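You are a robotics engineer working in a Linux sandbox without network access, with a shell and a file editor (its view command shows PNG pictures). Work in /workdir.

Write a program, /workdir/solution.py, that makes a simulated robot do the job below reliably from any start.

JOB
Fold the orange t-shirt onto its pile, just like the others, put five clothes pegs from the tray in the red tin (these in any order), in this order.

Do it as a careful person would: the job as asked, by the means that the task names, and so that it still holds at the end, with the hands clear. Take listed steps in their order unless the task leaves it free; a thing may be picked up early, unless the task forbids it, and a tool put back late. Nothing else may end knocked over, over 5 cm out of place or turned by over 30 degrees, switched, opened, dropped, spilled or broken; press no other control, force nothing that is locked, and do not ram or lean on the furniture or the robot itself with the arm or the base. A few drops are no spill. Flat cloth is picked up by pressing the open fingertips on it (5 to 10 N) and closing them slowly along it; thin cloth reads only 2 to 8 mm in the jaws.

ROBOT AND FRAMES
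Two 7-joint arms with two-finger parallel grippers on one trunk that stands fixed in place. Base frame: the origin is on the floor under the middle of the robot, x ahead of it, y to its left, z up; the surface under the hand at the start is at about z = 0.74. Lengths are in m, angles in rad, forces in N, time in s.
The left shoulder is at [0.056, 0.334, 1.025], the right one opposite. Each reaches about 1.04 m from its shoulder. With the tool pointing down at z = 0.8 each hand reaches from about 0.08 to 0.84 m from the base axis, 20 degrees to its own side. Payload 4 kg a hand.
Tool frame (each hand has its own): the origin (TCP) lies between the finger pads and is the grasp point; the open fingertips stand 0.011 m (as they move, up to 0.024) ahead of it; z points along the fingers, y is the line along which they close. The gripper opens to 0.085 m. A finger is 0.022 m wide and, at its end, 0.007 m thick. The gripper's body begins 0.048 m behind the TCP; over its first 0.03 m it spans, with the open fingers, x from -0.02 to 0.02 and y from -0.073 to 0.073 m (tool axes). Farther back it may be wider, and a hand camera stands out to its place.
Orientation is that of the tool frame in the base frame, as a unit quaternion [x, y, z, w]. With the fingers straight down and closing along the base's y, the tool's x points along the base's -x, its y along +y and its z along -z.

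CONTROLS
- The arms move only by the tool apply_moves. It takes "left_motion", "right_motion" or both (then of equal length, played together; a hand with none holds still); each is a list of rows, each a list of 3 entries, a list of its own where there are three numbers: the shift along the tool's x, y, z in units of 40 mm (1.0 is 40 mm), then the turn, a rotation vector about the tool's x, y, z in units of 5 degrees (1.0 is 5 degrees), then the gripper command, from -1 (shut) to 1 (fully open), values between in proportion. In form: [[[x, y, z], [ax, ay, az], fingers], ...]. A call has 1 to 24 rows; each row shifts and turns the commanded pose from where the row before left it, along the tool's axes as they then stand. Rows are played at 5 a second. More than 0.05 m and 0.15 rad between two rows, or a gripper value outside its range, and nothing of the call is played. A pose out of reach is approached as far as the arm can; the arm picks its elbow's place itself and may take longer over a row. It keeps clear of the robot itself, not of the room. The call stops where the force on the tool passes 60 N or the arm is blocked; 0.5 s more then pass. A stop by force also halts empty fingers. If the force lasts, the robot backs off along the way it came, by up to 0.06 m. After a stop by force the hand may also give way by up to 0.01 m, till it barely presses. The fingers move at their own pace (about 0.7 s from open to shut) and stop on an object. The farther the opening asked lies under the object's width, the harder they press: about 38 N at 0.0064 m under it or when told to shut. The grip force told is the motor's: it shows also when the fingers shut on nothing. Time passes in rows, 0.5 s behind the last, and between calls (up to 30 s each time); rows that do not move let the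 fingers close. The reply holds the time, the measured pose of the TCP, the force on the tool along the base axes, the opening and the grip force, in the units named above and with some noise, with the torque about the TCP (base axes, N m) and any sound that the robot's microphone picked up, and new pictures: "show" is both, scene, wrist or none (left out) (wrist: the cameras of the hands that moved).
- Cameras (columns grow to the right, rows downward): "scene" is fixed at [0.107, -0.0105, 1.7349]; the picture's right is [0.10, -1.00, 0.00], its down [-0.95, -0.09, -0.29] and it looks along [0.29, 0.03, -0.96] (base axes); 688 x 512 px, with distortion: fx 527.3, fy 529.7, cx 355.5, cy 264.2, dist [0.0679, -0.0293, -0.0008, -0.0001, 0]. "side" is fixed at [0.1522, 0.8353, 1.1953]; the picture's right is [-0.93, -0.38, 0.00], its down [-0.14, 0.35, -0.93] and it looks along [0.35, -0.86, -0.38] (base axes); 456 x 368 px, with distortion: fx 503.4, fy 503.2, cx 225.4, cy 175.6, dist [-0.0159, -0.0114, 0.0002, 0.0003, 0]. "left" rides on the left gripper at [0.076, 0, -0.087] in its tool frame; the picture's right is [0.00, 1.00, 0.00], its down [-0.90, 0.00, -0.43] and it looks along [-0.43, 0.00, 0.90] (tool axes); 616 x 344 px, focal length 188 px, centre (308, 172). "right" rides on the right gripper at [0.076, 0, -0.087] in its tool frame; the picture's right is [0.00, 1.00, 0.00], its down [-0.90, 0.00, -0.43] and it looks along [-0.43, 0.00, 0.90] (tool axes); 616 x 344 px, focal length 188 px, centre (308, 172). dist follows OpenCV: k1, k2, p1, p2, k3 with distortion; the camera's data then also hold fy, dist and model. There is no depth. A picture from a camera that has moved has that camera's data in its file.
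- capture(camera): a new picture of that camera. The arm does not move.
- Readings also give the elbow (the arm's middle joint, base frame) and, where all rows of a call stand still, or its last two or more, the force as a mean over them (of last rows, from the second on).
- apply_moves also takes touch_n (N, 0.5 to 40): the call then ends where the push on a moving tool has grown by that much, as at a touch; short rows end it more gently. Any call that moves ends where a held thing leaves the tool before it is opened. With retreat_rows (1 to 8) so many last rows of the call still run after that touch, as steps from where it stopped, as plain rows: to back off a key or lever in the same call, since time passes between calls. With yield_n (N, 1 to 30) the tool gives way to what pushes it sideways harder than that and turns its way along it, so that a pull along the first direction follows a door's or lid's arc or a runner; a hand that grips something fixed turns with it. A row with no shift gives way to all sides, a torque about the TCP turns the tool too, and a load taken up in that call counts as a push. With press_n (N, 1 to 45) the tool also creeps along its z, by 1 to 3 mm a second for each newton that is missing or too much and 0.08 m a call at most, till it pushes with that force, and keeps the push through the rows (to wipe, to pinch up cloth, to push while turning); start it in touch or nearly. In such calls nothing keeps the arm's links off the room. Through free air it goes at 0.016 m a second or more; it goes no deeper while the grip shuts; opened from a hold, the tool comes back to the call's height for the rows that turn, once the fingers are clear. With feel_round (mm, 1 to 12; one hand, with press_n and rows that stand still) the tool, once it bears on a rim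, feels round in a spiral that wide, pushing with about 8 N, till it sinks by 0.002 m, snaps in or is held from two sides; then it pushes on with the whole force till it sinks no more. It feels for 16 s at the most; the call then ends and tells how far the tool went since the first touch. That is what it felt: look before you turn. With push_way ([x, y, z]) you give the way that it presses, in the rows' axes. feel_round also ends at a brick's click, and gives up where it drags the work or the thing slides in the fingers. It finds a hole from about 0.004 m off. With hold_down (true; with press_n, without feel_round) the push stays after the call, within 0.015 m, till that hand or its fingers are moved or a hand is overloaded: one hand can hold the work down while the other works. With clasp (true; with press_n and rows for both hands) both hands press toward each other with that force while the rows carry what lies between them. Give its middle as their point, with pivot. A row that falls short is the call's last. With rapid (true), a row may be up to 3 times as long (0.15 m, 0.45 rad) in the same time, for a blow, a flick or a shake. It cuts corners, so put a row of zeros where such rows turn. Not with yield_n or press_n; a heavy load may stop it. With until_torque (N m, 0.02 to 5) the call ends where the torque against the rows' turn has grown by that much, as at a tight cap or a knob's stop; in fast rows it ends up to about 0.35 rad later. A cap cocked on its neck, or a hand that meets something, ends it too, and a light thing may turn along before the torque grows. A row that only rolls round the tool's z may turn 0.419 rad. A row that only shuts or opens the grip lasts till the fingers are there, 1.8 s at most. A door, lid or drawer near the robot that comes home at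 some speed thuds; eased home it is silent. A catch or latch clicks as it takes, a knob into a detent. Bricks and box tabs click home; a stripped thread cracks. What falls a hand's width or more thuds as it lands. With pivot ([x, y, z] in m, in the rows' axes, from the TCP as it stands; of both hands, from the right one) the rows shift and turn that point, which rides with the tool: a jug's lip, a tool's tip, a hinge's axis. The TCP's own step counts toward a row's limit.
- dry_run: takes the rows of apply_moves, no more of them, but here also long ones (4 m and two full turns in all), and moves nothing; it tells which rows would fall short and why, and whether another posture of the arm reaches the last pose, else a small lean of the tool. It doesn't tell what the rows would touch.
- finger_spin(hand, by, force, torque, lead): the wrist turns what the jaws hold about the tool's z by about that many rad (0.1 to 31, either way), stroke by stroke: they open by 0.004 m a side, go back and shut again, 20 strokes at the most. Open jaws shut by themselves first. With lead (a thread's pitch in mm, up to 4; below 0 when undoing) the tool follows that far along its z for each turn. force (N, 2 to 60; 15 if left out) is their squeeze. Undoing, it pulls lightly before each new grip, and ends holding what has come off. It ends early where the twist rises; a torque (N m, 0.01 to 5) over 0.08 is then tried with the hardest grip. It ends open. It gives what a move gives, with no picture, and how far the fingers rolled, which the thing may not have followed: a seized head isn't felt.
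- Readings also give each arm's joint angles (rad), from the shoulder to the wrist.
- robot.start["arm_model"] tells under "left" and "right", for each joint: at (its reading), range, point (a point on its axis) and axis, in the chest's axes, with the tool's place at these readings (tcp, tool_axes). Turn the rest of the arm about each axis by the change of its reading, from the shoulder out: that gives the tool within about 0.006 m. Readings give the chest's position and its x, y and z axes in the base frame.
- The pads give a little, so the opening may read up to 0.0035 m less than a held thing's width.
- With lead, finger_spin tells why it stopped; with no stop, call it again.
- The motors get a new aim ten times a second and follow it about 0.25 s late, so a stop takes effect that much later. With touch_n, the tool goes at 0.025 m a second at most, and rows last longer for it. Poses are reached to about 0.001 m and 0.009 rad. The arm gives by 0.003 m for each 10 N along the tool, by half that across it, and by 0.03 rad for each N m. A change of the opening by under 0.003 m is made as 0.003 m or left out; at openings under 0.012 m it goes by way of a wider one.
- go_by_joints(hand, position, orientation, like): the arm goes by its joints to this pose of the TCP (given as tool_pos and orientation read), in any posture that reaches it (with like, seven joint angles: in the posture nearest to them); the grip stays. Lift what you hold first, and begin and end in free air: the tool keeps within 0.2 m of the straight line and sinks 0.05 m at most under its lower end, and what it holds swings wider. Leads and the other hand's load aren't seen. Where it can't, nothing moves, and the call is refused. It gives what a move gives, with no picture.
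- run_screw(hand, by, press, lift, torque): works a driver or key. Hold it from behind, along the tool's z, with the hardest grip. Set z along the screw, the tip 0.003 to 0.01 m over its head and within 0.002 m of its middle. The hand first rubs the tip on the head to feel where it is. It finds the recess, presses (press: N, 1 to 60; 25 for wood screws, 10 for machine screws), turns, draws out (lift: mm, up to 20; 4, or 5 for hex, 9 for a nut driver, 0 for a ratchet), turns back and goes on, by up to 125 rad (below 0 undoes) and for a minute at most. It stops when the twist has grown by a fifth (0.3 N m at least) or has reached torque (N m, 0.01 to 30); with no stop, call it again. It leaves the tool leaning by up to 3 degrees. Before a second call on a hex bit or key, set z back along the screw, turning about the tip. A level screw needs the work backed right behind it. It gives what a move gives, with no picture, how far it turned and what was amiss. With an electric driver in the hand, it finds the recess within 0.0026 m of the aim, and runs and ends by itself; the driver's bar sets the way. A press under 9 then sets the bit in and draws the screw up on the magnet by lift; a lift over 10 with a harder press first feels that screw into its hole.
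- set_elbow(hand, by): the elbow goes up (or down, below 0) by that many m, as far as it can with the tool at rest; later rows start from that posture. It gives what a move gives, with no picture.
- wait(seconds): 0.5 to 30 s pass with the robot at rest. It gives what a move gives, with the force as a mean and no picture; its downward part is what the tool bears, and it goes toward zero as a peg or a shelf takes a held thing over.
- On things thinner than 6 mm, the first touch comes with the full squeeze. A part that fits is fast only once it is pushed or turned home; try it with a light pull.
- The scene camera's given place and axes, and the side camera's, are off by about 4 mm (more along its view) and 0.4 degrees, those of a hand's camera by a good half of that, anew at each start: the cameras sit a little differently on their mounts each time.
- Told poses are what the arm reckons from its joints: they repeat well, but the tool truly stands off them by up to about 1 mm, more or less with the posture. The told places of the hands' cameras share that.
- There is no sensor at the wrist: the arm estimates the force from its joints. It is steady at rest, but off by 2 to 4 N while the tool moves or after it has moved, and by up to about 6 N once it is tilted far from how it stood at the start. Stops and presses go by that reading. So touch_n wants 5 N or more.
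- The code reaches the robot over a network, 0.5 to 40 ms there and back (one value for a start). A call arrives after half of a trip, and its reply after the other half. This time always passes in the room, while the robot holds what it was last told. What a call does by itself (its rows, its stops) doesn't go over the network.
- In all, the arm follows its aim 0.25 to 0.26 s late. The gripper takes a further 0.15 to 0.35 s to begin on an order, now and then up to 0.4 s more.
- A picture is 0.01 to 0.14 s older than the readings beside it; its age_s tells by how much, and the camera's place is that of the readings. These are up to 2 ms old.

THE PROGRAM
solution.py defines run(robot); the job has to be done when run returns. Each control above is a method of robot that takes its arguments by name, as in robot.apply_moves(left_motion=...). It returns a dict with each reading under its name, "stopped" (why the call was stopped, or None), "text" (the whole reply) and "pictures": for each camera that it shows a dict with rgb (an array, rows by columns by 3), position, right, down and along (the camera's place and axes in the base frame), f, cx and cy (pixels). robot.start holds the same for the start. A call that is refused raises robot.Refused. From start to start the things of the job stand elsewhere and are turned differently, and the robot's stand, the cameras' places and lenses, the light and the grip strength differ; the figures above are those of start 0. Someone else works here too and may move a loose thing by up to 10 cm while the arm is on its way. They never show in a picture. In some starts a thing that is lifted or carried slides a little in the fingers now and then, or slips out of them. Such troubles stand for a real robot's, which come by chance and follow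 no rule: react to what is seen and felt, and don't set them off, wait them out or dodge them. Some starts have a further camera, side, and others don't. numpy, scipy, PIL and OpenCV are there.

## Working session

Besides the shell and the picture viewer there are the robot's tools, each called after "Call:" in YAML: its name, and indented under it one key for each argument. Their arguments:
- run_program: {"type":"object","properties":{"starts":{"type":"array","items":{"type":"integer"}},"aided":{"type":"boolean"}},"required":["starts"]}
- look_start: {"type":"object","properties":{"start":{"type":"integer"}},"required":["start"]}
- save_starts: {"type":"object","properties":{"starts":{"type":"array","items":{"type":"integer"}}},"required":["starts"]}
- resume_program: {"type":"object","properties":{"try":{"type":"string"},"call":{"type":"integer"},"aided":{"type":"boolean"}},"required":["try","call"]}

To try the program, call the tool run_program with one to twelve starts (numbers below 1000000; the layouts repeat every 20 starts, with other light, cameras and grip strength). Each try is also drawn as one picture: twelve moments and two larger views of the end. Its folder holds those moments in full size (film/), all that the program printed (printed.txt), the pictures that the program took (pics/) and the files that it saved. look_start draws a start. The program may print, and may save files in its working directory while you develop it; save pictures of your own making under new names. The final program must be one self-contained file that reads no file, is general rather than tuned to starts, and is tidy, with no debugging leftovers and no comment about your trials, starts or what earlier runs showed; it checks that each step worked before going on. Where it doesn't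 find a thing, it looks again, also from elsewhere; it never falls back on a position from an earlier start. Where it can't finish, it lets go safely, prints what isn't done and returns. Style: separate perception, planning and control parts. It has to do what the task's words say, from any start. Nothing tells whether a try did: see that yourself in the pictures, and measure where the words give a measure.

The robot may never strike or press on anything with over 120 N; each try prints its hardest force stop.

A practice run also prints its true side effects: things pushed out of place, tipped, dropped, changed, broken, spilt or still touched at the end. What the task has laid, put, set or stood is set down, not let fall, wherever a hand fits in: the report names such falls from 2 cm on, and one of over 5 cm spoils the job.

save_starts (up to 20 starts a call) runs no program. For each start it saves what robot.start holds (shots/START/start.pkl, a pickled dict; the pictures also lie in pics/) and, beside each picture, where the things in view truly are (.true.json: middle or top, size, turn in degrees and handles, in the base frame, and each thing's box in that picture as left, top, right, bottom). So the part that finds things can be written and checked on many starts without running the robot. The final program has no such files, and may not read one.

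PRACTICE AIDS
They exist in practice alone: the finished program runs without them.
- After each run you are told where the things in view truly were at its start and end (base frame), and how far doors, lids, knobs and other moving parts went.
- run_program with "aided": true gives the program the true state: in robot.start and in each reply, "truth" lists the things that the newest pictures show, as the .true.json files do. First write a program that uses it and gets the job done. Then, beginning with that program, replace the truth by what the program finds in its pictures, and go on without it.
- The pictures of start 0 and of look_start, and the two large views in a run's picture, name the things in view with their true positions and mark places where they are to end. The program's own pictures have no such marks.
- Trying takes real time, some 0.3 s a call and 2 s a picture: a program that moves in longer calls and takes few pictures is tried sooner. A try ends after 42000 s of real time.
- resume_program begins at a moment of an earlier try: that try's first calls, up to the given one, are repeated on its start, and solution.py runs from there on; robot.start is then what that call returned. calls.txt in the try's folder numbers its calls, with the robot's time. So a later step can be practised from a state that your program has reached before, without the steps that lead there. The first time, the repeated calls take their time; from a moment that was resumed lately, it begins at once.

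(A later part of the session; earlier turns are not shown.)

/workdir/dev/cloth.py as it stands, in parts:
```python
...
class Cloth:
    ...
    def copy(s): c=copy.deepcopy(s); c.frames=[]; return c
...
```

```bash
cd /workdir; cat dev/build.sh dev/hooks.py dev/towerr.py dev/fin.py; ls runs | tail -30; ls runs/019_start84
```

```text
#!/bin/bash
# build.sh [extra dev files...]: concatenates the sources (and hooks) into solution.py
cd /workdir; cat src/[a-z]_*.py "$@" > solution.py; python3 -m py_compile solution.py


# ---- development hooks
import time, pickle, sys
_LOG = open('log.txt', 'w'); _T0 = time.time(); _N = [0]; SNAP = True; SIDE = False
def log(*a): print(*a, file=_LOG, flush=True)
def _wrap(cls, name, after):
    f = getattr(cls, name)
    def g(s, *a, **k):
        r = f(s, *a, **k); after(s, r, *a, **k); return r
    setattr(cls, name, g)
def _note(s, tag, hands, goal=None):
    r = s.state
    log('%-12s t=%.1f real=%.0f' % (tag, r['t'], time.time() - _T0), *[
        '| %s %s%s F=%s w=%.4f g=%.0f q=%s' % (h[0], s.tip(h).round(3).tolist(), goal[h] if goal else '', r[h + '_ft_force'], r[h + '_width'], r[h + '_gripper_force'], np.round(r[h + '_joint angles'], 1).tolist()) for h in hands])
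    if time.time() - _T0 > 12000: raise RuntimeError('watchdog')
def _moved(s, r, ways, *a, **k):
    goal = {}
    for h, w in ways.items():
        t = [x.tip for x in w if x.tip is not None]; e = np.linalg.norm(t[-1] - s.tip(h)) if t else 0
        goal[h] = ' MISS %.3f q=%s' % (e, s.state.get(h + '_joint angles')) if e > .012 and not k.get('touch_n') else ''
    _note(s, sys._getframe(3 if sys._getframe(2).f_code.co_name == 'travel' else 2).f_code.co_name, list(ways), goal)
_wrap(Hands, 'move', _moved)
class _Spy:
    def __init__(s, r): s._r = r
    def __getattr__(s, n): return getattr(s._r, n)
    def go_by_joints(s, **k):
        try: r = s._r.go_by_joints(**k)
        except s._r.Refused as e: log('     ! refused', e); raise
        log('     JOINTS', k['hand'], 't=%.1f' % r['t'], np.round(k['like'], 1).tolist(), np.round(r[k['hand'] + '_joint angles'], 1).tolist(), r['stopped']); return r
    def apply_moves(s, **k):
        r = s._r.apply_moves(**k)
        for l in r['text'].split('\n'):
            if l and (':' not in l[:22] and 'joints allow' not in l or 'sound' in l) and 'as much as was asked' not in l: log('     !', l[:300], '| stopped=', r['stopped'])
        return r
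def _save(name, pics):
    pickle.dump(pics, open('snap_%02d_%s.pkl' % (_N[0], name), 'wb')); _N[0] += 1
def _truth(r):
    for t in r.get('truth', []):
        if t['name'] == 'orange t-shirt': log('   truth', t['own_corners'], t['neck'], t['top_z'], t['lies_open'])
TRUE = []
def _pic(s, hand):
    r = s.robot.capture(camera=hand); _save('look' if hand == 'right' else 'peg', {hand: r['pictures'][hand]}); TRUE[:] = r.get('truth', [])
    return r['pictures'][hand]
Hands.picture = _pic
def snap(s, name, cams=('scene', 'side', 'left', 'right')):
    rs = {c: s.robot.capture(camera=c) for c in cams if (c in s.robot.start.get('pictures', {}) or SIDE) and SNAP}
    if rs: _save(name, {c: r["pictures"][c] for c, r in rs.items()}); _truth(list(rs.values())[-1])
def _show(o): return 'mid %s yaw %.1f %.3f x %.3f flanks %.3f %.3f area %.4f hidden %.2f' % (o.frame.origin[:2].round(3), o.frame.yaw, o.length, o.width, o.flank(1), o.flank(-1), o.area, o.hidden)
_wrap(ShirtJob, 'look', lambda s, o, *a: (log('LOOK', _show(o)), _truth(dict(truth=TRUE))))
_wrap(Hands, 'pinch', lambda s, r, *a, **k: snap(s, 'pinch', ('scene', 'left', 'right')))
_let_go = Hands.let_go
def _lg(s, *a, **k):
    snap(s, 'down'); return _let_go(s, *a, **k)
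Hands.let_go = _lg
_wrap(Tow, '__init__', lambda s, r, *a: log('TOW', [(f.origin[:2].round(3).tolist(), round(f.yaw)) for f in s.frames[::10] + s.frames[-1:]]))
_find = find_boxes
def find_boxes(p, e, kind, *a):
    F = _find(p, e, kind, *a); G = [t for t in TRUE if t['name'] == ('clothes peg' if kind is PEG else 'red tin')]; o = []
    for f in F:
        t = min(G, key=lambda t: apart(f.origin, t['centre']), default=None)
        o.append('(%.3f %.3f %.0f' % (*f.origin[:2], f.yaw) + (' e %.0f %.0f %.0f)' % (*(1e3 * (f.origin[:2] - t['centre'][:2])), wrap(f.yaw - t['yaw'], 180)) if t else ')'))
    log('   %s #%d %d/%d' % ('pegs' if kind is PEG else 'tin', _N[0] - 1, len(F), len(G)), *o); return F
_wrap(PegJob, 'survey', lambda s, r, n: log('SURVEY inside', r[1], 'loose', len(r[2])))
_run0 = run
def run(robot): _run0(_Spy(robot))
import glob,re,json,numpy as np,sys
PILE=json.load(open('dev/piles.json'))
def tr(l): C,neck=eval('('+l[9:l.rindex(']')+1].replace(']] [',']], [')+')'); return np.array(C),np.array(neck)
def loc(p,f): d=np.array(p[:2])-f[:2]; c,s=np.cos(np.radians(f[2])),np.sin(np.radians(f[2])); return 1e3*np.array([c*d[0]+s*d[1],-s*d[0]+c*d[1]])
for r in sum([sorted(glob.glob('runs/%s_*'%a)) for a in sys.argv[1:]],[]):
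    L=open(r+'/log.txt').read().split('\n'); n=int(r.split('start')[1]); pile=np.array(PILE[str(n%20)])
    I=[i for i,l in enumerate(L) if l.startswith('TOW')]
    if len(I)<2: continue
    T=[eval(L[i][4:]) for i in I]; s=''
    def show(l,f): C,k=tr(l); return 'n %3.0f %3.0f h %3.0f %3.0f'%(*loc(k,f),*loc(C[:2].mean(0),f))
    F=lambda t:np.r_[t[0],t[1]]
    looks=[i for i,l in enumerate(L) if l.startswith('LOOK')]
    before=[[l for l in L[:i] if 'truth' in l] for i in I]
    s=['first '+show(L[[i for i in looks if i<I[0]][-2]+1],F(T[0][0])),'stage '+show(before[1][-1],F(T[1][0])),'goal '+show([l for l in L if 'truth' in l][-1],F(T[1][-1])),'true '+show([l for l in L if 'truth' in l][-1],pile)]
    print('%-12s'%r[5:],' | '.join(s),'| pile yaw %.0f'%pile[2])
# fin.py RUNPREFIX [px]: last cloth look, in the pile's true frame, with the pile's outline drawn in
import sys,os; sys.path.insert(0,'/workdir/dev')
from looks import *
import json
PILE=json.load(open('/workdir/dev/piles.json'))
px=float(sys.argv[2]) if len(sys.argv)>2 else .001; ims=[]
for run in sorted(glob.glob('/workdir/runs/%s*'%sys.argv[1]),key=lambda r:int(r.split('start')[1])):
    L=looks(run); fs,ctr=L[-1]; n=run.split('start')[1]; x,y,a=PILE.get(str(int(n)%20),(*L[0][1],0))
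    if np.hypot(ctr[0]-x,ctr[1]-y)>.15: continue
    im=top([q for f in fs for q in pickle.load(open(f,'rb')).values()],.792,(x,y),(.6,.6),px); c=im.shape[0]/2
    im=cv2.warpAffine(im,cv2.getRotationMatrix2D((c,c),-a,1),im.shape[:2]); h,w=int(.23/px),int(.19/px); im=im[int(c)-h:int(c)+h,int(c)-w:int(c)+w].copy()
    for d,col in((0,(0,255,0)),(.025,(255,255,255))): cv2.rectangle(im,(int(w-(.143+d)/px),int(h-(.186+d)/px)),(int(w+(.143+d)/px),int(h+(.186+d)/px)),col,1)
    cv2.putText(im,n,(5,14),0,.5,(0,255,255)); ims.append(im)
n=min(len(ims),max(1,1600//ims[0].shape[1])); ims+=[ims[0]*0]*(-len(ims)%n)
cv2.imwrite('/tmp/a.jpg',np.vstack([np.hstack(ims[i:i+n]) for i in range(0,len(ims),n)]))
013_start55
013_start57
013_start58
015_start60
015_start61
015_start62
015_start63
015_start65
015_start68
015_start69
015_start70
015_start74
015_start76
015_start77
015_start78
016_start60
017_start60
018_start60
019_start80
019_start83
019_start84
019_start85
019_start86
019_start87
019_start88
019_start92
019_start94
019_start96
019_start98
019_start99
calls.txt
film
film.png
log.txt
pics
printed.txt
snap_00_look.pkl
snap_01_look.pkl
snap_02_look.pkl
snap_03_look.pkl
snap_04_look.pkl
snap_05_look.pkl
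snap_06_look.pkl
snap_07_look.pkl
snap_08_look.pkl
snap_09_pinch.pkl
snap_10_down.pkl
snap_11_look.pkl
snap_12_look.pkl
snap_13_look.pkl
snap_14_pinch.pkl
snap_15_down.pkl
snap_16_look.pkl
snap_17_look.pkl
snap_18_look.pkl
snap_19_look.pkl
snap_20_look.pkl
snap_21_look.pkl
snap_22_pinch.pkl
snap_23_down.pkl
snap_24_look.pkl
snap_25_look.pkl
snap_26_look.pkl
snap_27_look.pkl
snap_28_look.pkl
snap_29_look.pkl
snap_30_pinch.pkl
snap_31_down.pkl
snap_32_look.pkl
snap_33_look.pkl
snap_34_look.pkl
snap_35_pinch.pkl
snap_36_down.pkl
snap_37_look.pkl
snap_38_look.pkl
snap_39_look.pkl
snap_40_peg.pkl
snap_41_peg.pkl
snap_42_peg.pkl
snap_43_peg.pkl
snap_44_peg.pkl
snap_45_peg.pkl
snap_46_peg.pkl
snap_47_peg.pkl
snap_48_peg.pkl
snap_49_peg.pkl
snap_50_peg.pkl
snap_51_peg.pkl
snap_52_peg.pkl
snap_53_peg.pkl
snap_54_peg.pkl
snap_55_peg.pkl
solution.py
```

```bash
cd /workdir; python3 dev/towerr.py 019; python3 dev/fin.py 019 .0012; cat dev/looks.py; ls runs/019_start84/pics | head -20; ls runs/019_start84/pics | wc -l; tail -30 runs/019_start84/calls.txt | cut -c1-150
```

```text
019_start80  first n 181 -12 h  83  -8 | stage n 183 -15 h  84 -10 | goal n 177 -16 h  88  -3 | true n 172 -21 h  84  -6 | pile yaw 3
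019_start83  first n 182  13 h  87  12 | stage n 177  12 h  85  13 | goal n 177  -1 h  98  26 | true n 176  -4 h  97  24 | pile yaw 5
019_start84  first n 166  -3 h  73  -0 | stage n 181  -3 h  77   3 | goal n 183 -32 h  92  -9 | true n 178 -37 h  87 -12 | pile yaw 3
019_start85  first n 180  -3 h  81  -3 | stage n 181  -7 h  83  -2 | goal n 181 -19 h  86  -4 | true n 177 -23 h  82  -7 | pile yaw 5
019_start86  first n 165  -1 h  82  16 | stage n 180 -17 h  91  24 | goal n 181 -19 h  99  34 | true n 175 -22 h  95  32 | pile yaw 15
019_start87  first n 174   5 h  89   5 | stage n 174  -2 h  91  10 | goal n 175  -2 h 107  26 | true n 173  -8 h 105  21 | pile yaw 11
019_start88  first n  33   0 h  85   7 | stage n  33  -5 h  88   6 | goal n 179 -13 h  97  15 | true n 173 -13 h  91  16 | pile yaw 3
019_start92  first n 134 -18 h  82   3 | stage n 185  -8 h  82   3 | goal n 185 -20 h  87   2 | true n 183 -24 h  85   1 | pile yaw 3
019_start94  first n 149  -5 h  79  22 | stage n 190  -6 h  87  22 | goal n 183  -9 h  86  27 | true n 178 -13 h  83  25 | pile yaw 10
019_start96  first n 181  -3 h  81 -10 | stage n 185  -6 h  85  -9 | goal n 185 -14 h  91  -3 | true n 180 -18 h  86  -5 | pile yaw 6
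019_start98  first n 175 -16 h  86  -6 | stage n 174 -10 h  87   2 | goal n 174 -11 h  96  10 | true n 173 -16 h  95   7 | pile yaw 1
019_start99  first n 162   2 h  93   3 | stage n 174  -4 h  91   2 | goal n 177 -16 h 101   2 | true n 173 -17 h  98   2 | pile yaw -1
# looks.py RUNPREFIX k[,k..] z span px : top views (ortho) of the k-th LOOK, all starts
import sys,glob,pickle,cv2,numpy as np,re
sys.path.insert(0,'/workdir'); 
def top(pics,z,ctr,span=(.8,.56),px=.0016):
    X=ctr[0]+span[0]/2-np.arange(0,span[0],px); Y=ctr[1]+span[1]/2-np.arange(0,span[1],px)
    G=np.stack(np.broadcast_arrays(X[:,None],Y[None,:],z),-1); acc=0; W=1e-12
    for p in pics:
        r=G-np.array(p['position']); d=np.maximum(r@p['along'],1e-6)
        c=(p['f']*(r@p['right'])/d+p['cx']-.5).astype('f4'); w=(p['f']*(r@p['down'])/d+p['cy']-.5).astype('f4')
        half=np.array([(0,.63),(.46,.63),(.44,.48),(.3,.32),(.3,.09),(.51,.07),(.74,.34),(.95,.39),(1.7,.8),(1.7,1),(0,1)]); m=np.ones(p['rgb'].shape[:2],'f4')
        for s in(1,-1): cv2.fillPoly(m,[(half*(s,1)*p['f']+(p['cx'],p['cy'])).astype('i4')],0)
        k=(cv2.remap(m,c,w,cv2.INTER_LINEAR)>.99)*(-r[...,2]/np.linalg.norm(r,axis=-1))**24
        acc=acc+k[...,None]*cv2.remap(p['rgb'][...,::-1].astype('f4'),c,w,cv2.INTER_CUBIC); W=W+k
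    im=np.clip(acc/W[...,None],0,255).astype('u1').copy()
    for x in np.arange(0,1.3,.1):
        i=int((X[0]-x)/px)
        if 0<=i<len(X): cv2.putText(im,'-%.1f'%x,(0,i+3),0,.35,(255,255,255))
    for y in np.arange(-1.1,.6,.1):
        j=int((Y[0]-y)/px)
        if 0<=j<len(Y): cv2.putText(im,'|%.1f'%y,(j-1,len(X)-3),0,.35,(255,255,255))
    return im
def looks(run):
    """[(pictures, centre)] for each LOOK line"""
    fs=[f for f in sorted(glob.glob(run+'/snap_*_look.pkl'))]; out=[]; n=0; i=0
    lines=open(run+'/log.txt').read().split('\n')
    total=sum(l.startswith('view') for l in lines); extra=len(fs)-total; i=extra
    for l in lines:
        if l.startswith('view'): n+=1
        elif l.startswith('LOOK'):
            out.append((fs[i:i+n],[float(x) for x in re.search(r'\[(.*?)\]',l).group(1).split()])); i+=n; n=0
        elif l[:1].isalpha() and n: i+=n; n=0
    return out
if __name__=='__main__':
    runs=sorted(glob.glob('/workdir/runs/%s*'%sys.argv[1]),key=lambda r:int(r.split('start')[1])); ks=[int(k) for k in sys.argv[2].split(',')]; z=float(sys.argv[3]); span=eval(sys.argv[4]); ims=[]
    for k in ks:
      for run in runs:
        try: fs,ctr=looks(run)[k]
        except IndexError: continue
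        p=[q for f in fs for q in pickle.load(open(f,'rb')).values()]
        im=top(p,z,ctr,span,float(sys.argv[5]) if len(sys.argv)>5 else .0016); cv2.putText(im,run.split('/')[-1]+' #%d'%k,(30,12),0,.45,(0,255,255)); ims.append(im)
    n=max(1,1900//ims[0].shape[1]); n=min(n,len(ims),len(runs)); n=3 if n in(4,5) and len(runs)==6 else n
    ims+=[ims[0]*0]*(-len(ims)%n)
    cv2.imwrite('/tmp/a.jpg',np.vstack([np.hstack(ims[i:i+n]) for i in range(0,len(ims),n)]))
000_left.json
000_left.png
000_right.json
000_right.png
000_scene.json
000_scene.png
000_side.json
000_side.png
006_right.json
006_right.png
008_right.json
008_right.png
011_right.json
011_right.png
018_right.json
018_right.png
021_right.json
021_right.png
023_right.json
023_right.png
170
189 280.3 s apply_moves
190 283.5 s apply_moves
191 283.6 s capture
192 285.4 s apply_moves
193 287.8 s apply_moves
194 288.9 s apply_moves
195 289.8 s apply_moves
196 292.8 s apply_moves
197 296.6 s go_by_joints
198 296.6 s capture
199 299.3 s apply_moves
200 299.3 s capture
201 300.2 s apply_moves
202 303.1 s apply_moves
203 303.8 s apply_moves
204 304.9 s apply_moves
205 305.9 s apply_moves
206 306.6 s apply_moves
207 307.7 s apply_moves
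208 308.6 s apply_moves
209 311.9 s apply_moves
210 312.0 s capture
211 313.8 s apply_moves
212 316.0 s apply_moves
213 316.9 s apply_moves
214 317.8 s apply_moves
215 320.9 s apply_moves
216 320.9 s capture
217 322.3 s apply_moves
218 323.1 s apply_moves
```

View /tmp/a.jpg

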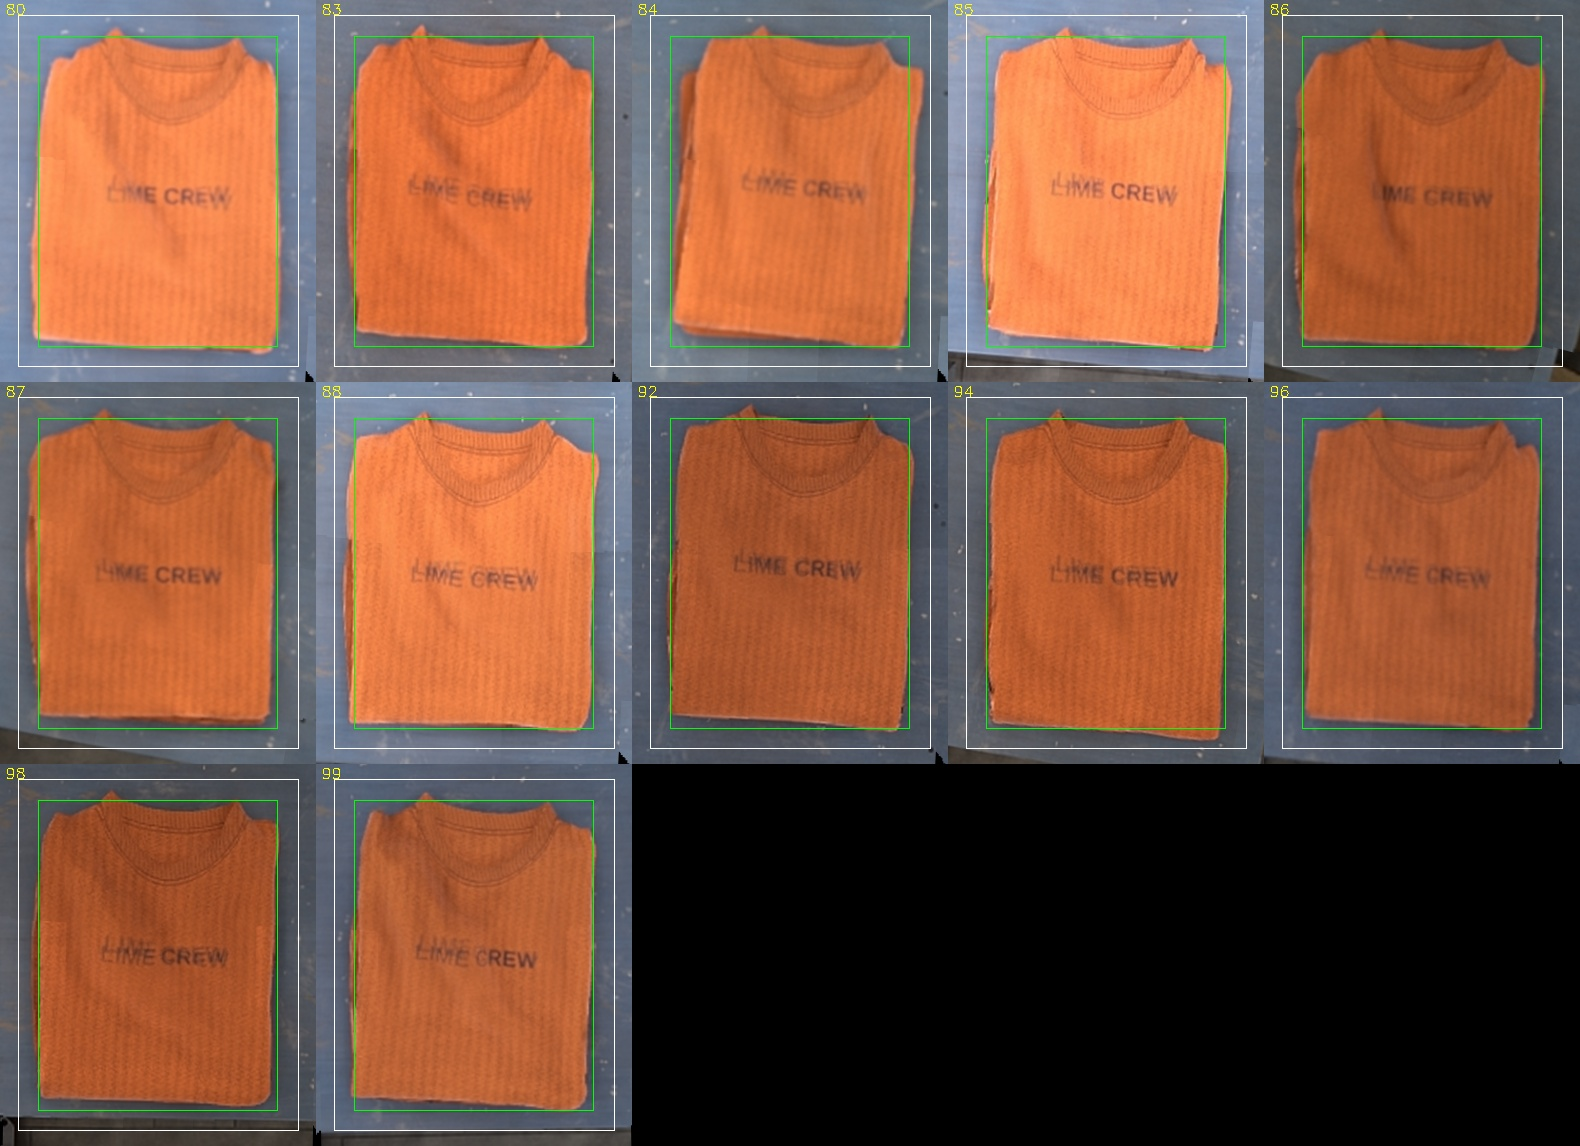

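```bash
cd /workdir; cat dev/pick.py; grep -n "LOOK\|truth\|TOW" runs/019_start88/log.txt | cut -c1-220; python3 dev/pick.py 019 "(.46,.4)" .0011 88:4:.754 88:6:.754 88:7:.79 92:4:.754 94:4:.754 84:4:.754 86:4:.754 99:4:.754
```

```text
# pick.py RUNPREFIX span px n:k:z ... : chosen LOOK top views
import sys; sys.path.insert(0,'/workdir/dev')
from looks import *
span=eval(sys.argv[2]); px=float(sys.argv[3]); ims=[]
for a in sys.argv[4:]:
    n,k,z=a.split(':'); run=glob.glob('/workdir/runs/%s*_start%s'%(sys.argv[1],n))[-1]; fs,ctr=looks(run)[int(k)]
    im=top([q for f in fs for q in pickle.load(open(f,'rb')).values()],float(z),ctr,span,px); cv2.putText(im,a,(30,12),0,.45,(0,255,255)); ims.append(im)
n=min(len(ims),max(1,1700//ims[0].shape[1])); ims+=[ims[0]*0]*(-len(ims)%n)
cv2.imwrite('/tmp/a.jpg',np.vstack([np.hstack(ims[i:i+n]) for i in range(0,len(ims),n)]))
12:LOOK mid [ 0.44  -0.543] yaw 2.8 0.366 x 0.292 flanks 0.143 -0.142 area 0.0985 hidden 0.00
13:   truth [[0.233, -0.349, 0.742], [0.233, 0.149, 0.742], [0.782, 0.262, 0.741], [0.782, -0.462, 0.741]] [0.913, -0.1, 0.742] 0.747 1.0
17:LOOK mid [ 0.581 -0.099] yaw 0.2 0.703 x 0.760 flanks 0.251 -0.249 area 0.3722 hidden 0.00
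18:   truth [[0.233, -0.349, 0.742], [0.233, 0.149, 0.742], [0.782, 0.262, 0.741], [0.782, -0.462, 0.741]] [0.913, -0.1, 0.742] 0.747 1.0
21:   truth [[0.233, -0.347, 0.742], [0.263, 0.148, 0.742], [0.787, 0.257, 0.746], [0.783, -0.46, 0.741]] [0.912, -0.098, 0.742] 0.757 1.0
23:   truth [[0.233, -0.347, 0.742], [0.265, 0.006, 0.753], [0.767, -0.109, 0.749], [0.783, -0.46, 0.741]] [0.912, -0.098, 0.742] 0.789 0.81
29:LOOK mid [ 0.582 -0.209] yaw 0.4 0.701 x 0.532 flanks 0.263 -0.136 area 0.2867 hidden 0.00
30:   truth [[0.233, -0.347, 0.742], [0.265, -0.025, 0.757], [0.767, -0.109, 0.755], [0.783, -0.46, 0.741]] [0.912, -0.098, 0.742] 0.786 0.81
33:   truth [[0.26, -0.351, 0.744], [0.261, -0.031, 0.757], [0.766, -0.111, 0.755], [0.786, -0.435, 0.754]] [0.911, -0.099, 0.742] 0.786 0.79
35:   truth [[0.261, -0.205, 0.757], [0.261, -0.031, 0.757], [0.766, -0.109, 0.751], [0.781, -0.058, 0.778]] [0.911, -0.099, 0.742] 0.787 0.54
41:LOOK mid [ 0.578 -0.092] yaw 0.9 0.701 x 0.287 flanks 0.142 -0.141 area 0.1907 hidden 0.00
42:   truth [[0.255, -0.167, 0.759], [0.261, -0.031, 0.757], [0.766, -0.11, 0.751], [0.78, -0.05, 0.783]] [0.911, -0.099, 0.742] 0.786 0.54
45:   truth [[0.257, -0.166, 0.759], [0.265, -0.029, 0.757], [0.77, -0.108, 0.751], [0.783, -0.048, 0.782]] [0.912, -0.097, 0.742] 0.786 0.53
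60:   truth [[0.326, -0.166, 0.759], [0.331, -0.029, 0.757], [0.396, -0.094, 0.748], [0.413, -0.14, 0.746]] [0.381, -0.099, 0.854] 0.889 0.24
68:LOOK mid [ 0.434 -0.088] yaw 1.0 0.328 x 0.300 flanks 0.146 -0.148 area 0.0888 hidden 0.00
69:   truth [[0.326, -0.164, 0.753], [0.331, -0.033, 0.751], [0.398, -0.093, 0.745], [0.414, -0.14, 0.745]] [0.38, -0.091, 0.771] 0.818 0.25
74:LOOK mid [ 0.44  -0.543] yaw 2.8 0.366 x 0.291 flanks 0.142 -0.142 area 0.0982 hidden 0.00
75:   truth [[0.326, -0.164, 0.753], [0.331, -0.033, 0.751], [0.398, -0.093, 0.745], [0.414, -0.14, 0.745]] [0.38, -0.091, 0.771] 0.818 0.25
76:TOW [([0.413, -0.09], 181), ([0.548, -0.027], 163), ([0.654, -0.034], 134), ([0.714, -0.09], 99), ([0.731, -0.171], 65), ([0.724, -0.204], 51)]
79:   truth [[0.327, -0.163, 0.753], [0.333, -0.031, 0.751], [0.399, -0.092, 0.745], [0.415, -0.139, 0.745]] [0.381, -0.089, 0.771] 0.818 0.24
81:   truth [[0.738, -0.087, 0.752], [0.833, -0.185, 0.756], [0.743, -0.187, 0.745], [0.698, -0.166, 0.745]] [0.757, -0.185, 0.769] 0.816 0.25
87:LOOK mid [ 0.717 -0.22 ] yaw -42.1 0.296 x 0.330 flanks 0.141 -0.163 area 0.0879 hidden 0.00
88:   truth [[0.738, -0.087, 0.752], [0.833, -0.185, 0.756], [0.744, -0.187, 0.745], [0.698, -0.166, 0.745]] [0.757, -0.184, 0.769] 0.815 0.25
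89:TOW [([0.731, -0.205], 48), ([0.68, -0.326], 27), ([0.583, -0.432], 8), ([0.44, -0.543], 3), ([0.44, -0.543], 3)]
92:   truth [[0.738, -0.087, 0.752], [0.833, -0.184, 0.756], [0.743, -0.187, 0.745], [0.698, -0.166, 0.745]] [0.757, -0.183, 0.769] 0.815 0.24
94:   truth [[0.54, -0.45, 0.793], [0.532, -0.595, 0.796], [0.47, -0.527, 0.785], [0.454, -0.48, 0.784]] [0.619, -0.547, 0.781] 0.815 0.3
100:LOOK mid [ 0.448 -0.538] yaw 1.8 0.380 x 0.305 flanks 0.150 -0.150 area 0.1064 hidden 0.00
101:   truth [[0.54, -0.45, 0.792], [0.532, -0.595, 0.796], [0.47, -0.527, 0.785], [0.454, -0.48, 0.784]] [0.619, -0.547, 0.781] 0.815 0.3
```

View /tmp/a.jpg

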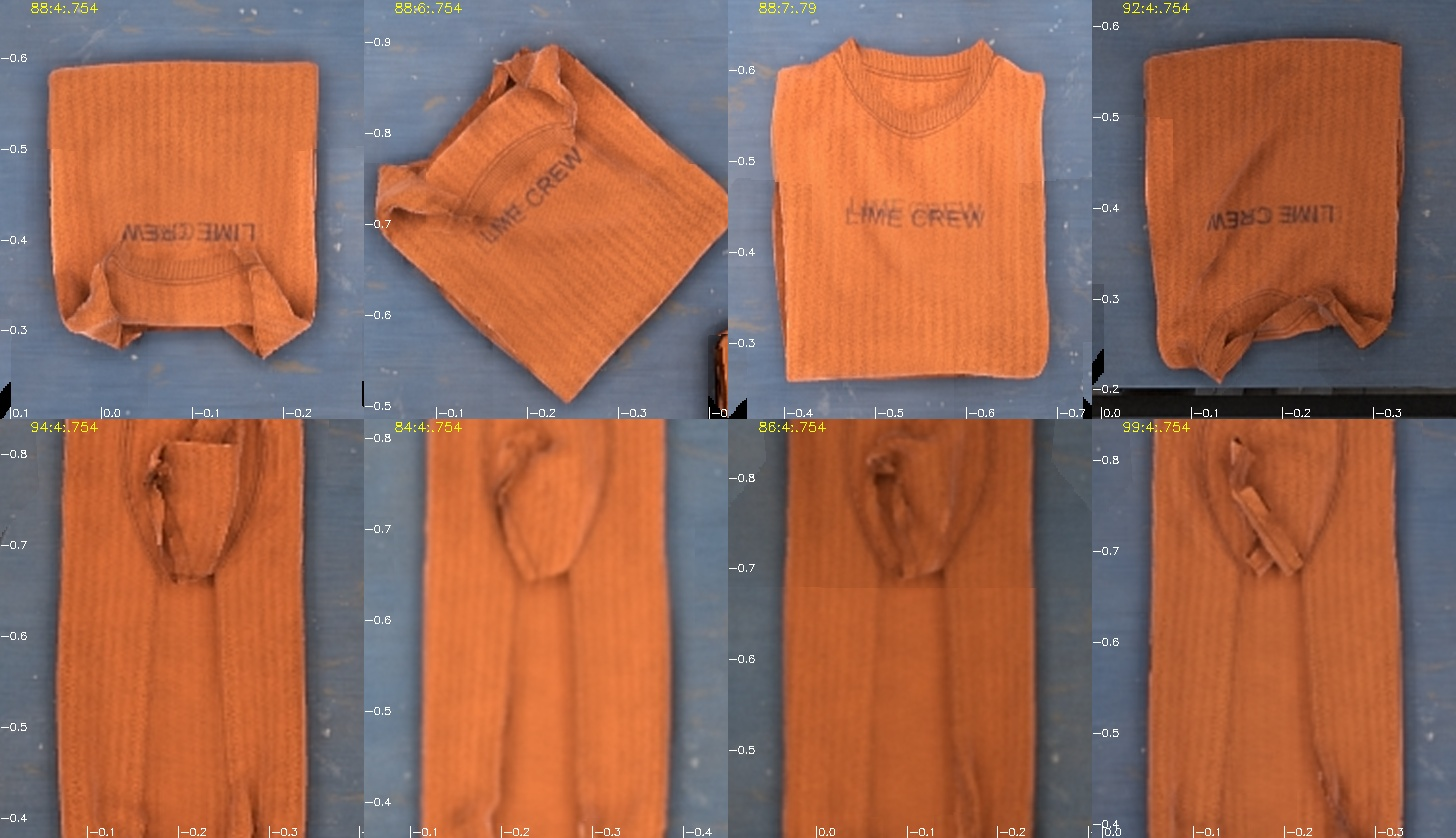

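```bash
cd /workdir; python3 dev/towerr.py 012 013 015 | cut -c1-140; sed -n 43,70p runs/019_start88/log.txt | cut -c1-260; cat dev/seq.py dev/res.py
```

```text
012_start13  first n -528   0 h 130  -1 | stage n 171 -11 h 104   2 | goal n 158  -6 h  99  22 | true n 152  -8 h  93  20 | pile yaw 5
012_start17  first n -532  15 h 112  -4 | stage n 167  -4 h  90 -20 | goal n 159   5 h  89   2 | true n 155   7 h  86   4 | pile yaw 7
012_start19  first n -496   4 h 160   9 | stage n 172   2 h  92   9 | goal n 154  22 h  77  36 | true n 151  22 h  73  37 | pile yaw -1
012_start3   first n -534  15 h 124  -5 | stage n 156 -10 h 118   0 | goal n 137  13 h 106  35 | true n 132  10 h 102  33 | pile yaw 5
012_start4   first n -520  -2 h 133   9 | stage n 156   3 h 110   6 | goal n 135  25 h 101  38 | true n 131  24 h  98  37 | pile yaw 3
012_start6   first n -508  -2 h 149 -19 | stage n 166  -8 h 109  -9 | goal n 149   8 h 104   9 | true n 141   4 h  96   5 | pile yaw 15
012_start8   first n -516   0 h 133 -32 | stage n 166  -9 h 100  -8 | goal n 150  11 h  91  14 | true n 148   4 h  89   9 | pile yaw 3
013_start40  first n -512  -1 h 168  -1 | stage n 200 -49 h -228 480 | goal n 470 441 h -209 477 | true n 464 438 h -215 474 | pile yaw 3
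013_start43  first n -543  -2 h 137  -2 | stage n 217 -23 h -201 513 | goal n 461 472 h -217 519 | true n 469 462 h -208 521 | pile yaw 5
013_start47  first n -512  -4 h 168  -4 | stage n 211 -163 h -149 414 | goal n 562 373 h -107 491 | true n 562 360 h -105 490 | pile yaw 11
013_start48  first n -512  -4 h 168  -4 | stage n 204 -79 h -224 449 | goal n 497 423 h -182 458 | true n 490 418 h -190 454 | pile yaw 3
013_start50  first n -511   3 h 169   3 | stage n 229 -69 h -226 436 | goal n 503 451 h -177 451 | true n 508 443 h -172 455 | pile yaw 1
013_start54  first n -572   3 h 108   3 | stage n 223 -123 h -147 447 | goal n 540 410 h -132 516 | true n 543 400 h -127 518 | pile yaw 10
013_start55  first n -510   2 h 170   2 | stage n 209 -63 h -161 507 | goal n 487 438 h -185 545 | true n 491 430 h -178 548 | pile yaw 10
013_start57  first n -511  -1 h 169  -1 | stage n 209 -43 h -181 514 | goal n 473 452 h -202 535 | true n 468 449 h -207 532 | pile yaw 7
013_start58  first n -559   1 h 121   1 | stage n 227 -81 h -228 425 | goal n 510 442 h -170 442 | true n 514 433 h -166 445 | pile yaw 1
015_start60  first n 160 -18 h  82 -17 | stage n 178  -2 h  91 -14 | goal n 178 -22 h 103 -22 | true n 170 -22 h  95 -22 | pile yaw 3
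015_start61  first n 176 -17 h  88   8 | stage n 179 -13 h  94  15 | goal n 180 -12 h 103  22 | true n 177 -20 h 100  15 | pile yaw 0
015_start62  first n 173 -14 h  83  -6 | stage n 177  -9 h  88  -3 | goal n 180 -14 h  98   8 | true n 173 -18 h  92   5 | pile yaw 3
015_start63  first n 171 -14 h  86 -24 | stage n 178 -17 h  92 -21 | goal n 172  -1 h  96   4 | true n 167  -7 h  91  -0 | pile yaw 5
015_start65  first n 160 -13 h  91  -5 | stage n 177  -7 h 100  -4 | goal n 183 -26 h 115 -11 | true n 177 -26 h 109 -10 | pile yaw 5
015_start68  first n 127 -29 h  88 -28 | stage n 174 -12 h  90 -16 | goal n 179 -23 h 103 -18 | true n 177 -32 h 100 -25 | pile yaw 3
015_start69  first n 168  -6 h  92  -4 | stage n 169  -4 h  96   1 | goal n 169  -5 h 109  13 | true n 166  -7 h 106  11 | pile yaw -1
015_start70  first n 180  -1 h  84  10 | stage n 184  -0 h  87   9 | goal n 190  -6 h  98  14 | true n 184 -12 h  92  10 | pile yaw 1
015_start74  first n 166  -2 h  82   6 | stage n 183  -3 h  87   6 | goal n 175  19 h  86  28 | true n 170  17 h  82  28 | pile yaw 10
015_start76  first n 176 -14 h  91  -8 | stage n 175 -19 h  98  -5 | goal n 175 -18 h 110  12 | true n 171 -24 h 107   8 | pile yaw 6
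015_start77  first n 187 -10 h  80  -6 | stage n 186  -7 h  81  -3 | goal n 187 -22 h  91  -1 | true n 183 -24 h  87  -3 | pile yaw 7
015_start78  first n 177 -12 h  89   7 | stage n 179  -7 h  95  14 | goal n 182  -1 h  99  22 | true n 178  -3 h  95  20 | pile yaw 1
pinch        t=101.3 real=2684 | l [0.884, 0.026, 0.75] F=[-3.4, 1.3, -0.8] w=0.0503 g=0 q=[0.2, 1.5, -0.9, 0.3, 0.6, 1.0, 0.5] | r [0.891, -0.208, 0.749] F=[-1.4, 0.6, 0.7] w=0.0500 g=0 q=[3.1, -1.5, 1.8, 0.2, 1.1, 1.2, 0.7]
pinch        t=104.5 real=2973 | l [0.87, 0.009, 0.749] F=[-1.1, 2.8, 5.8] w=0.0032 g=39 q=[0.1, 1.4, -0.8, 0.5, 0.6, 0.9, 0.4] | r [0.874, -0.188, 0.748] F=[1.1, -0.8, 6.1] w=0.0036 g=39 q=[3.0, -1.5, 1.8, 0.5, 1.1, 1.1, 0.5]
   truth [[0.257, -0.166, 0.759], [0.265, -0.029, 0.757], [0.77, -0.108, 0.751], [0.783, -0.048, 0.782]] [0.912, -0.097, 0.742] 0.786 0.53
     ! right hand out of reach, approached as far as the arm can: row 11 (row 11: joint 4 at its end (1 is at the shoulder); short by 0.006 m and 0.105 rad) | stopped= None
     ! right hand out of reach, approached as far as the arm can: row 2 (row 2: joint 4, 6 at its end (1 is at the shoulder); short by 0.008 m and 0.105 rad) | stopped= None
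     ! right hand out of reach, approached as far as the arm can: row 1 (row 1: joint 4, 6 at its end (1 is at the shoulder); short by 0.007 m and 0.087 rad) | stopped= None
     ! right hand out of reach, approached as far as the arm can: row 1 (row 1: joint 4, 6 at its end (1 is at the shoulder); short by 0.007 m and 0.087 rad) | stopped= None
     ! right hand out of reach, approached as far as the arm can: row 1 (row 1: joint 4, 6 at its end (1 is at the shoulder); short by 0.006 m and 0.087 rad) | stopped= None
     ! right hand out of reach, approached as far as the arm can: row 1 (row 1: joint 4, 6 at its end (1 is at the shoulder); short by 0.006 m and 0.07 rad) | stopped= None
fold_across  t=121.5 real=4088 | l [0.344, 0.006, 0.876] MISS 0.136 q=[-0.096, 1.025, -1.684, 2.363, 1.689, 1.21, -1.508] F=[-2.2, 0.7, -1.5] w=0.0032 g=38 q=[-0.1, 1.0, -1.7, 2.4, 1.7, 1.2, -1.5] | r [0.349, -0.189, 0.881] MISS 0.146 q=[2.74, -1.669, 0.487, 2
     ! right hand out of reach, approached as far as the arm can: row 1 (row 1: joint 4, 6 at its end (1 is at the shoulder); short by 0.006 m and 0.07 rad) | stopped= None
     ! right hand out of reach, approached as far as the arm can: row 1 (row 1: joint 4, 6 at its end (1 is at the shoulder); short by 0.005 m and 0.07 rad) | stopped= None
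     ! right hand out of reach, approached as far as the arm can: row 1 (row 1: joint 4, 6 at its end (1 is at the shoulder); short by 0.005 m and 0.052 rad) | stopped= None
     ! right hand out of reach, approached as far as the arm can: row 1 (row 1: joint 4, 6 at its end (1 is at the shoulder); short by 0.009 m and 0.122 rad) | stopped= None
     ! right hand out of reach, approached as far as the arm can: row 1 (row 1: joint 4, 6 at its end (1 is at the shoulder); short by 0.007 m and 0.087 rad) | stopped= None
     ! right hand out of reach, approached as far as the arm can: row 1 (row 1: joint 4, 6 at its end (1 is at the shoulder); short by 0.007 m and 0.087 rad) | stopped= None
fold_across  t=126.0 real=4447 | l [0.337, 0.007, 0.874] MISS 0.130 q=[-0.038, 0.997, -1.662, 2.367, 1.672, 1.236, -1.674] F=[-1.7, 0.3, -0.9] w=0.0032 g=39 q=[-0.0, 1.0, -1.7, 2.4, 1.7, 1.2, -1.7] | r [0.342, -0.193, 0.88] MISS 0.141 q=[2.758, -1.623, 0.515, 
   truth [[0.326, -0.166, 0.759], [0.331, -0.029, 0.757], [0.396, -0.094, 0.748], [0.413, -0.14, 0.746]] [0.381, -0.099, 0.854] 0.889 0.24
let_go       t=128.2 real=4612 | l [0.337, 0.007, 0.874] F=[-2.0, 0.6, -1.0] w=0.0352 g=0 q=[-0.0, 1.0, -1.7, 2.4, 1.7, 1.2, -1.7] | r [0.342, -0.193, 0.88] F=[-0.9, 1.2, 0.6] w=0.0352 g=0 q=[2.8, -1.6, 0.5, 2.5, 1.1, 2.0, -1.2]
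lift_off     t=129.3 real=4615 | l [0.308, 0.036, 0.973] F=[-3.3, 0.8, -1.6] w=0.0352 g=0 q=[-0.2, 0.8, -2.0, 2.3, 1.3, 1.3, -1.5] | r [0.32, -0.221, 0.982] F=[-1.0, 1.2, -0.3] w=0.0352 g=0 q=[2.4, -1.3, 0.5, 2.3, 0.9, 1.8, -0.9]
view         t=131.4 real=4622 | l [0.419, 0.22, 1.051] F=[-2.4, -0.3, -1.3] w=0.0851 g=0 q=[-0.7, 0.9, -2.1, 1.7, 0.9, 1.7, -0.8] | r [0.513, -0.092, 1.018] F=[-1.0, 1.4, 0.8] w=0.0851 g=0 q=[2.9, -0.9, 1.3, 1.7, 1.3, 1.7, -1.5]
     JOINTS left t=136.9 [0.1, 0.0, -0.2, 1.8, -0.0, 1.2, 0.3] [0.0, 0.0, -0.3, 1.7, -0.0, 1.2, 0.3] None
     JOINTS right t=143.5 [0.6, 0.2, -0.1, 1.7, 0.4, 0.9, -0.9] [0.6, 0.2, -0.1, 1.7, 0.4, 0.9, -0.8] None
view         t=145.1 real=4664 | l [0.42, 0.22, 1.051] F=[-1.7, 0.3, -0.3] w=0.0851 g=0 q=[0.0, 0.0, -0.3, 1.7, -0.0, 1.2, 0.3] | r [0.328, -0.017, 1.019] F=[-0.8, -0.7, 0.0] w=0.0851 g=0 q=[1.0, 0.1, -0.3, 1.8, 0.5, 1.1, -1.4]
view         t=146.5 real=4670 | l [0.42, 0.22, 1.05] F=[-1.5, 0.9, -0.4] w=0.0851 g=0 q=[0.0, 0.0, -0.3, 1.7, -0.0, 1.2, 0.3] | r [0.33, -0.168, 1.019] F=[-0.6, 0.7, 0.1] w=0.0851 g=0 q=[0.8, -0.2, -0.1, 2.1, 0.4, 0.9, -1.0]
LOOK mid [ 0.434 -0.088] yaw 1.0 0.328 x 0.300 flanks 0.146 -0.148 area 0.0888 hidden 0.00
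   truth [[0.326, -0.164, 0.753], [0.331, -0.033, 0.751], [0.398, -0.093, 0.745], [0.414, -0.14, 0.745]] [0.38, -0.091, 0.771] 0.818 0.25
view         t=150.2 real=4682 | l [0.42, 0.22, 1.05] F=[-2.4, 0.7, -0.8] w=0.0851 g=0 q=[0.0, 0.0, -0.3, 1.7, -0.0, 1.2, 0.3] | r [0.49, -0.543, 1.022] F=[0.2, 0.6, -0.1] w=0.0851 g=0 q=[1.5, -0.3, 1.9, 1.8, 0.2, 0.8, 0.4]
# seq.py RUNDIR cam[,cam] : all snaps of a run as a sheet
import pickle,cv2,numpy as np,glob,sys
cams=sys.argv[2].split(','); rows=[]
for cam in cams:
    ims=[]
    for f in sorted(glob.glob(sys.argv[1]+'/snap_*.pkl')):
        d=pickle.load(open(f,'rb'))
        if cam not in d: continue
        p=d[cam]; im=p['rgb'][...,::-1]
        if cam in('left','right'): im=im[60:300,188:428]
        else:
            c=np.array(eval(sys.argv[3]) if len(sys.argv)>3 else (.76,-.14,.8)); r=c-np.array(p['position']); z=r@p['along']
            x,y=p['f']*(r@p['right'])/z+p['cx'],p['f']*(r@p['down'])/z+p['cy']; s=int(p['f']*.3/z)
            im=cv2.getRectSubPix(np.ascontiguousarray(im),(s,s),(float(x),float(y)))
        ims.append(cv2.resize(im,(340,340),interpolation=cv2.INTER_CUBIC))
    ims+=[ims[0]*0]*(-len(ims)%5)
    rows+=[np.hstack(ims[i:i+5]) for i in range(0,len(ims),5)]
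cv2.imwrite('/tmp/a.jpg',np.vstack(rows))
import pickle
def resumed(robot, n, opening):
    h = Hands.__new__(Hands); h.robot, h.state = robot, robot.start
    st = pickle.load(open('/workdir/shots/%d/start.pkl' % n, 'rb'))
    h.arms = {k: Arm(st, k) for k in HANDS}; h.opening = {k: opening for k in HANDS}
    return h
```

```bash
cd /workdir; cat > /tmp/cf.py <<'E'
import glob,pickle,cv2,numpy as np,sys,re
ims=[]
for n in sys.argv[1:]:
    r='/workdir/runs/019_start'+n
    fs=sorted(glob.glob(r+'/snap_*_down.pkl'))
    f=fs[-3]; p=pickle.load(open(f,'rb'))
    row=[]
    for c in ('scene','side','left','right'):
        if c in p:
            im=p[c]['rgb'][...,::-1]
            if c=='scene': im=im[100:440,180:600]
            im=cv2.resize(im,(int(im.shape[1]*270/im.shape[0]),270)).copy()
        else: im=np.zeros((270,334,3),'u1')
        row.append(im)
    row=np.hstack(row); cv2.putText(row,n,(5,15),0,.6,(0,255,255),2); ims.append(row)
w=max(i.shape[1] for i in ims)
cv2.imwrite('/tmp/a.jpg',np.vstack([np.pad(i,((0,0),(0,w-i.shape[1]),(0,0))) for i in ims]))
E
python3 /tmp/cf.py 88 92 94 85
```

```text
(no output)
```

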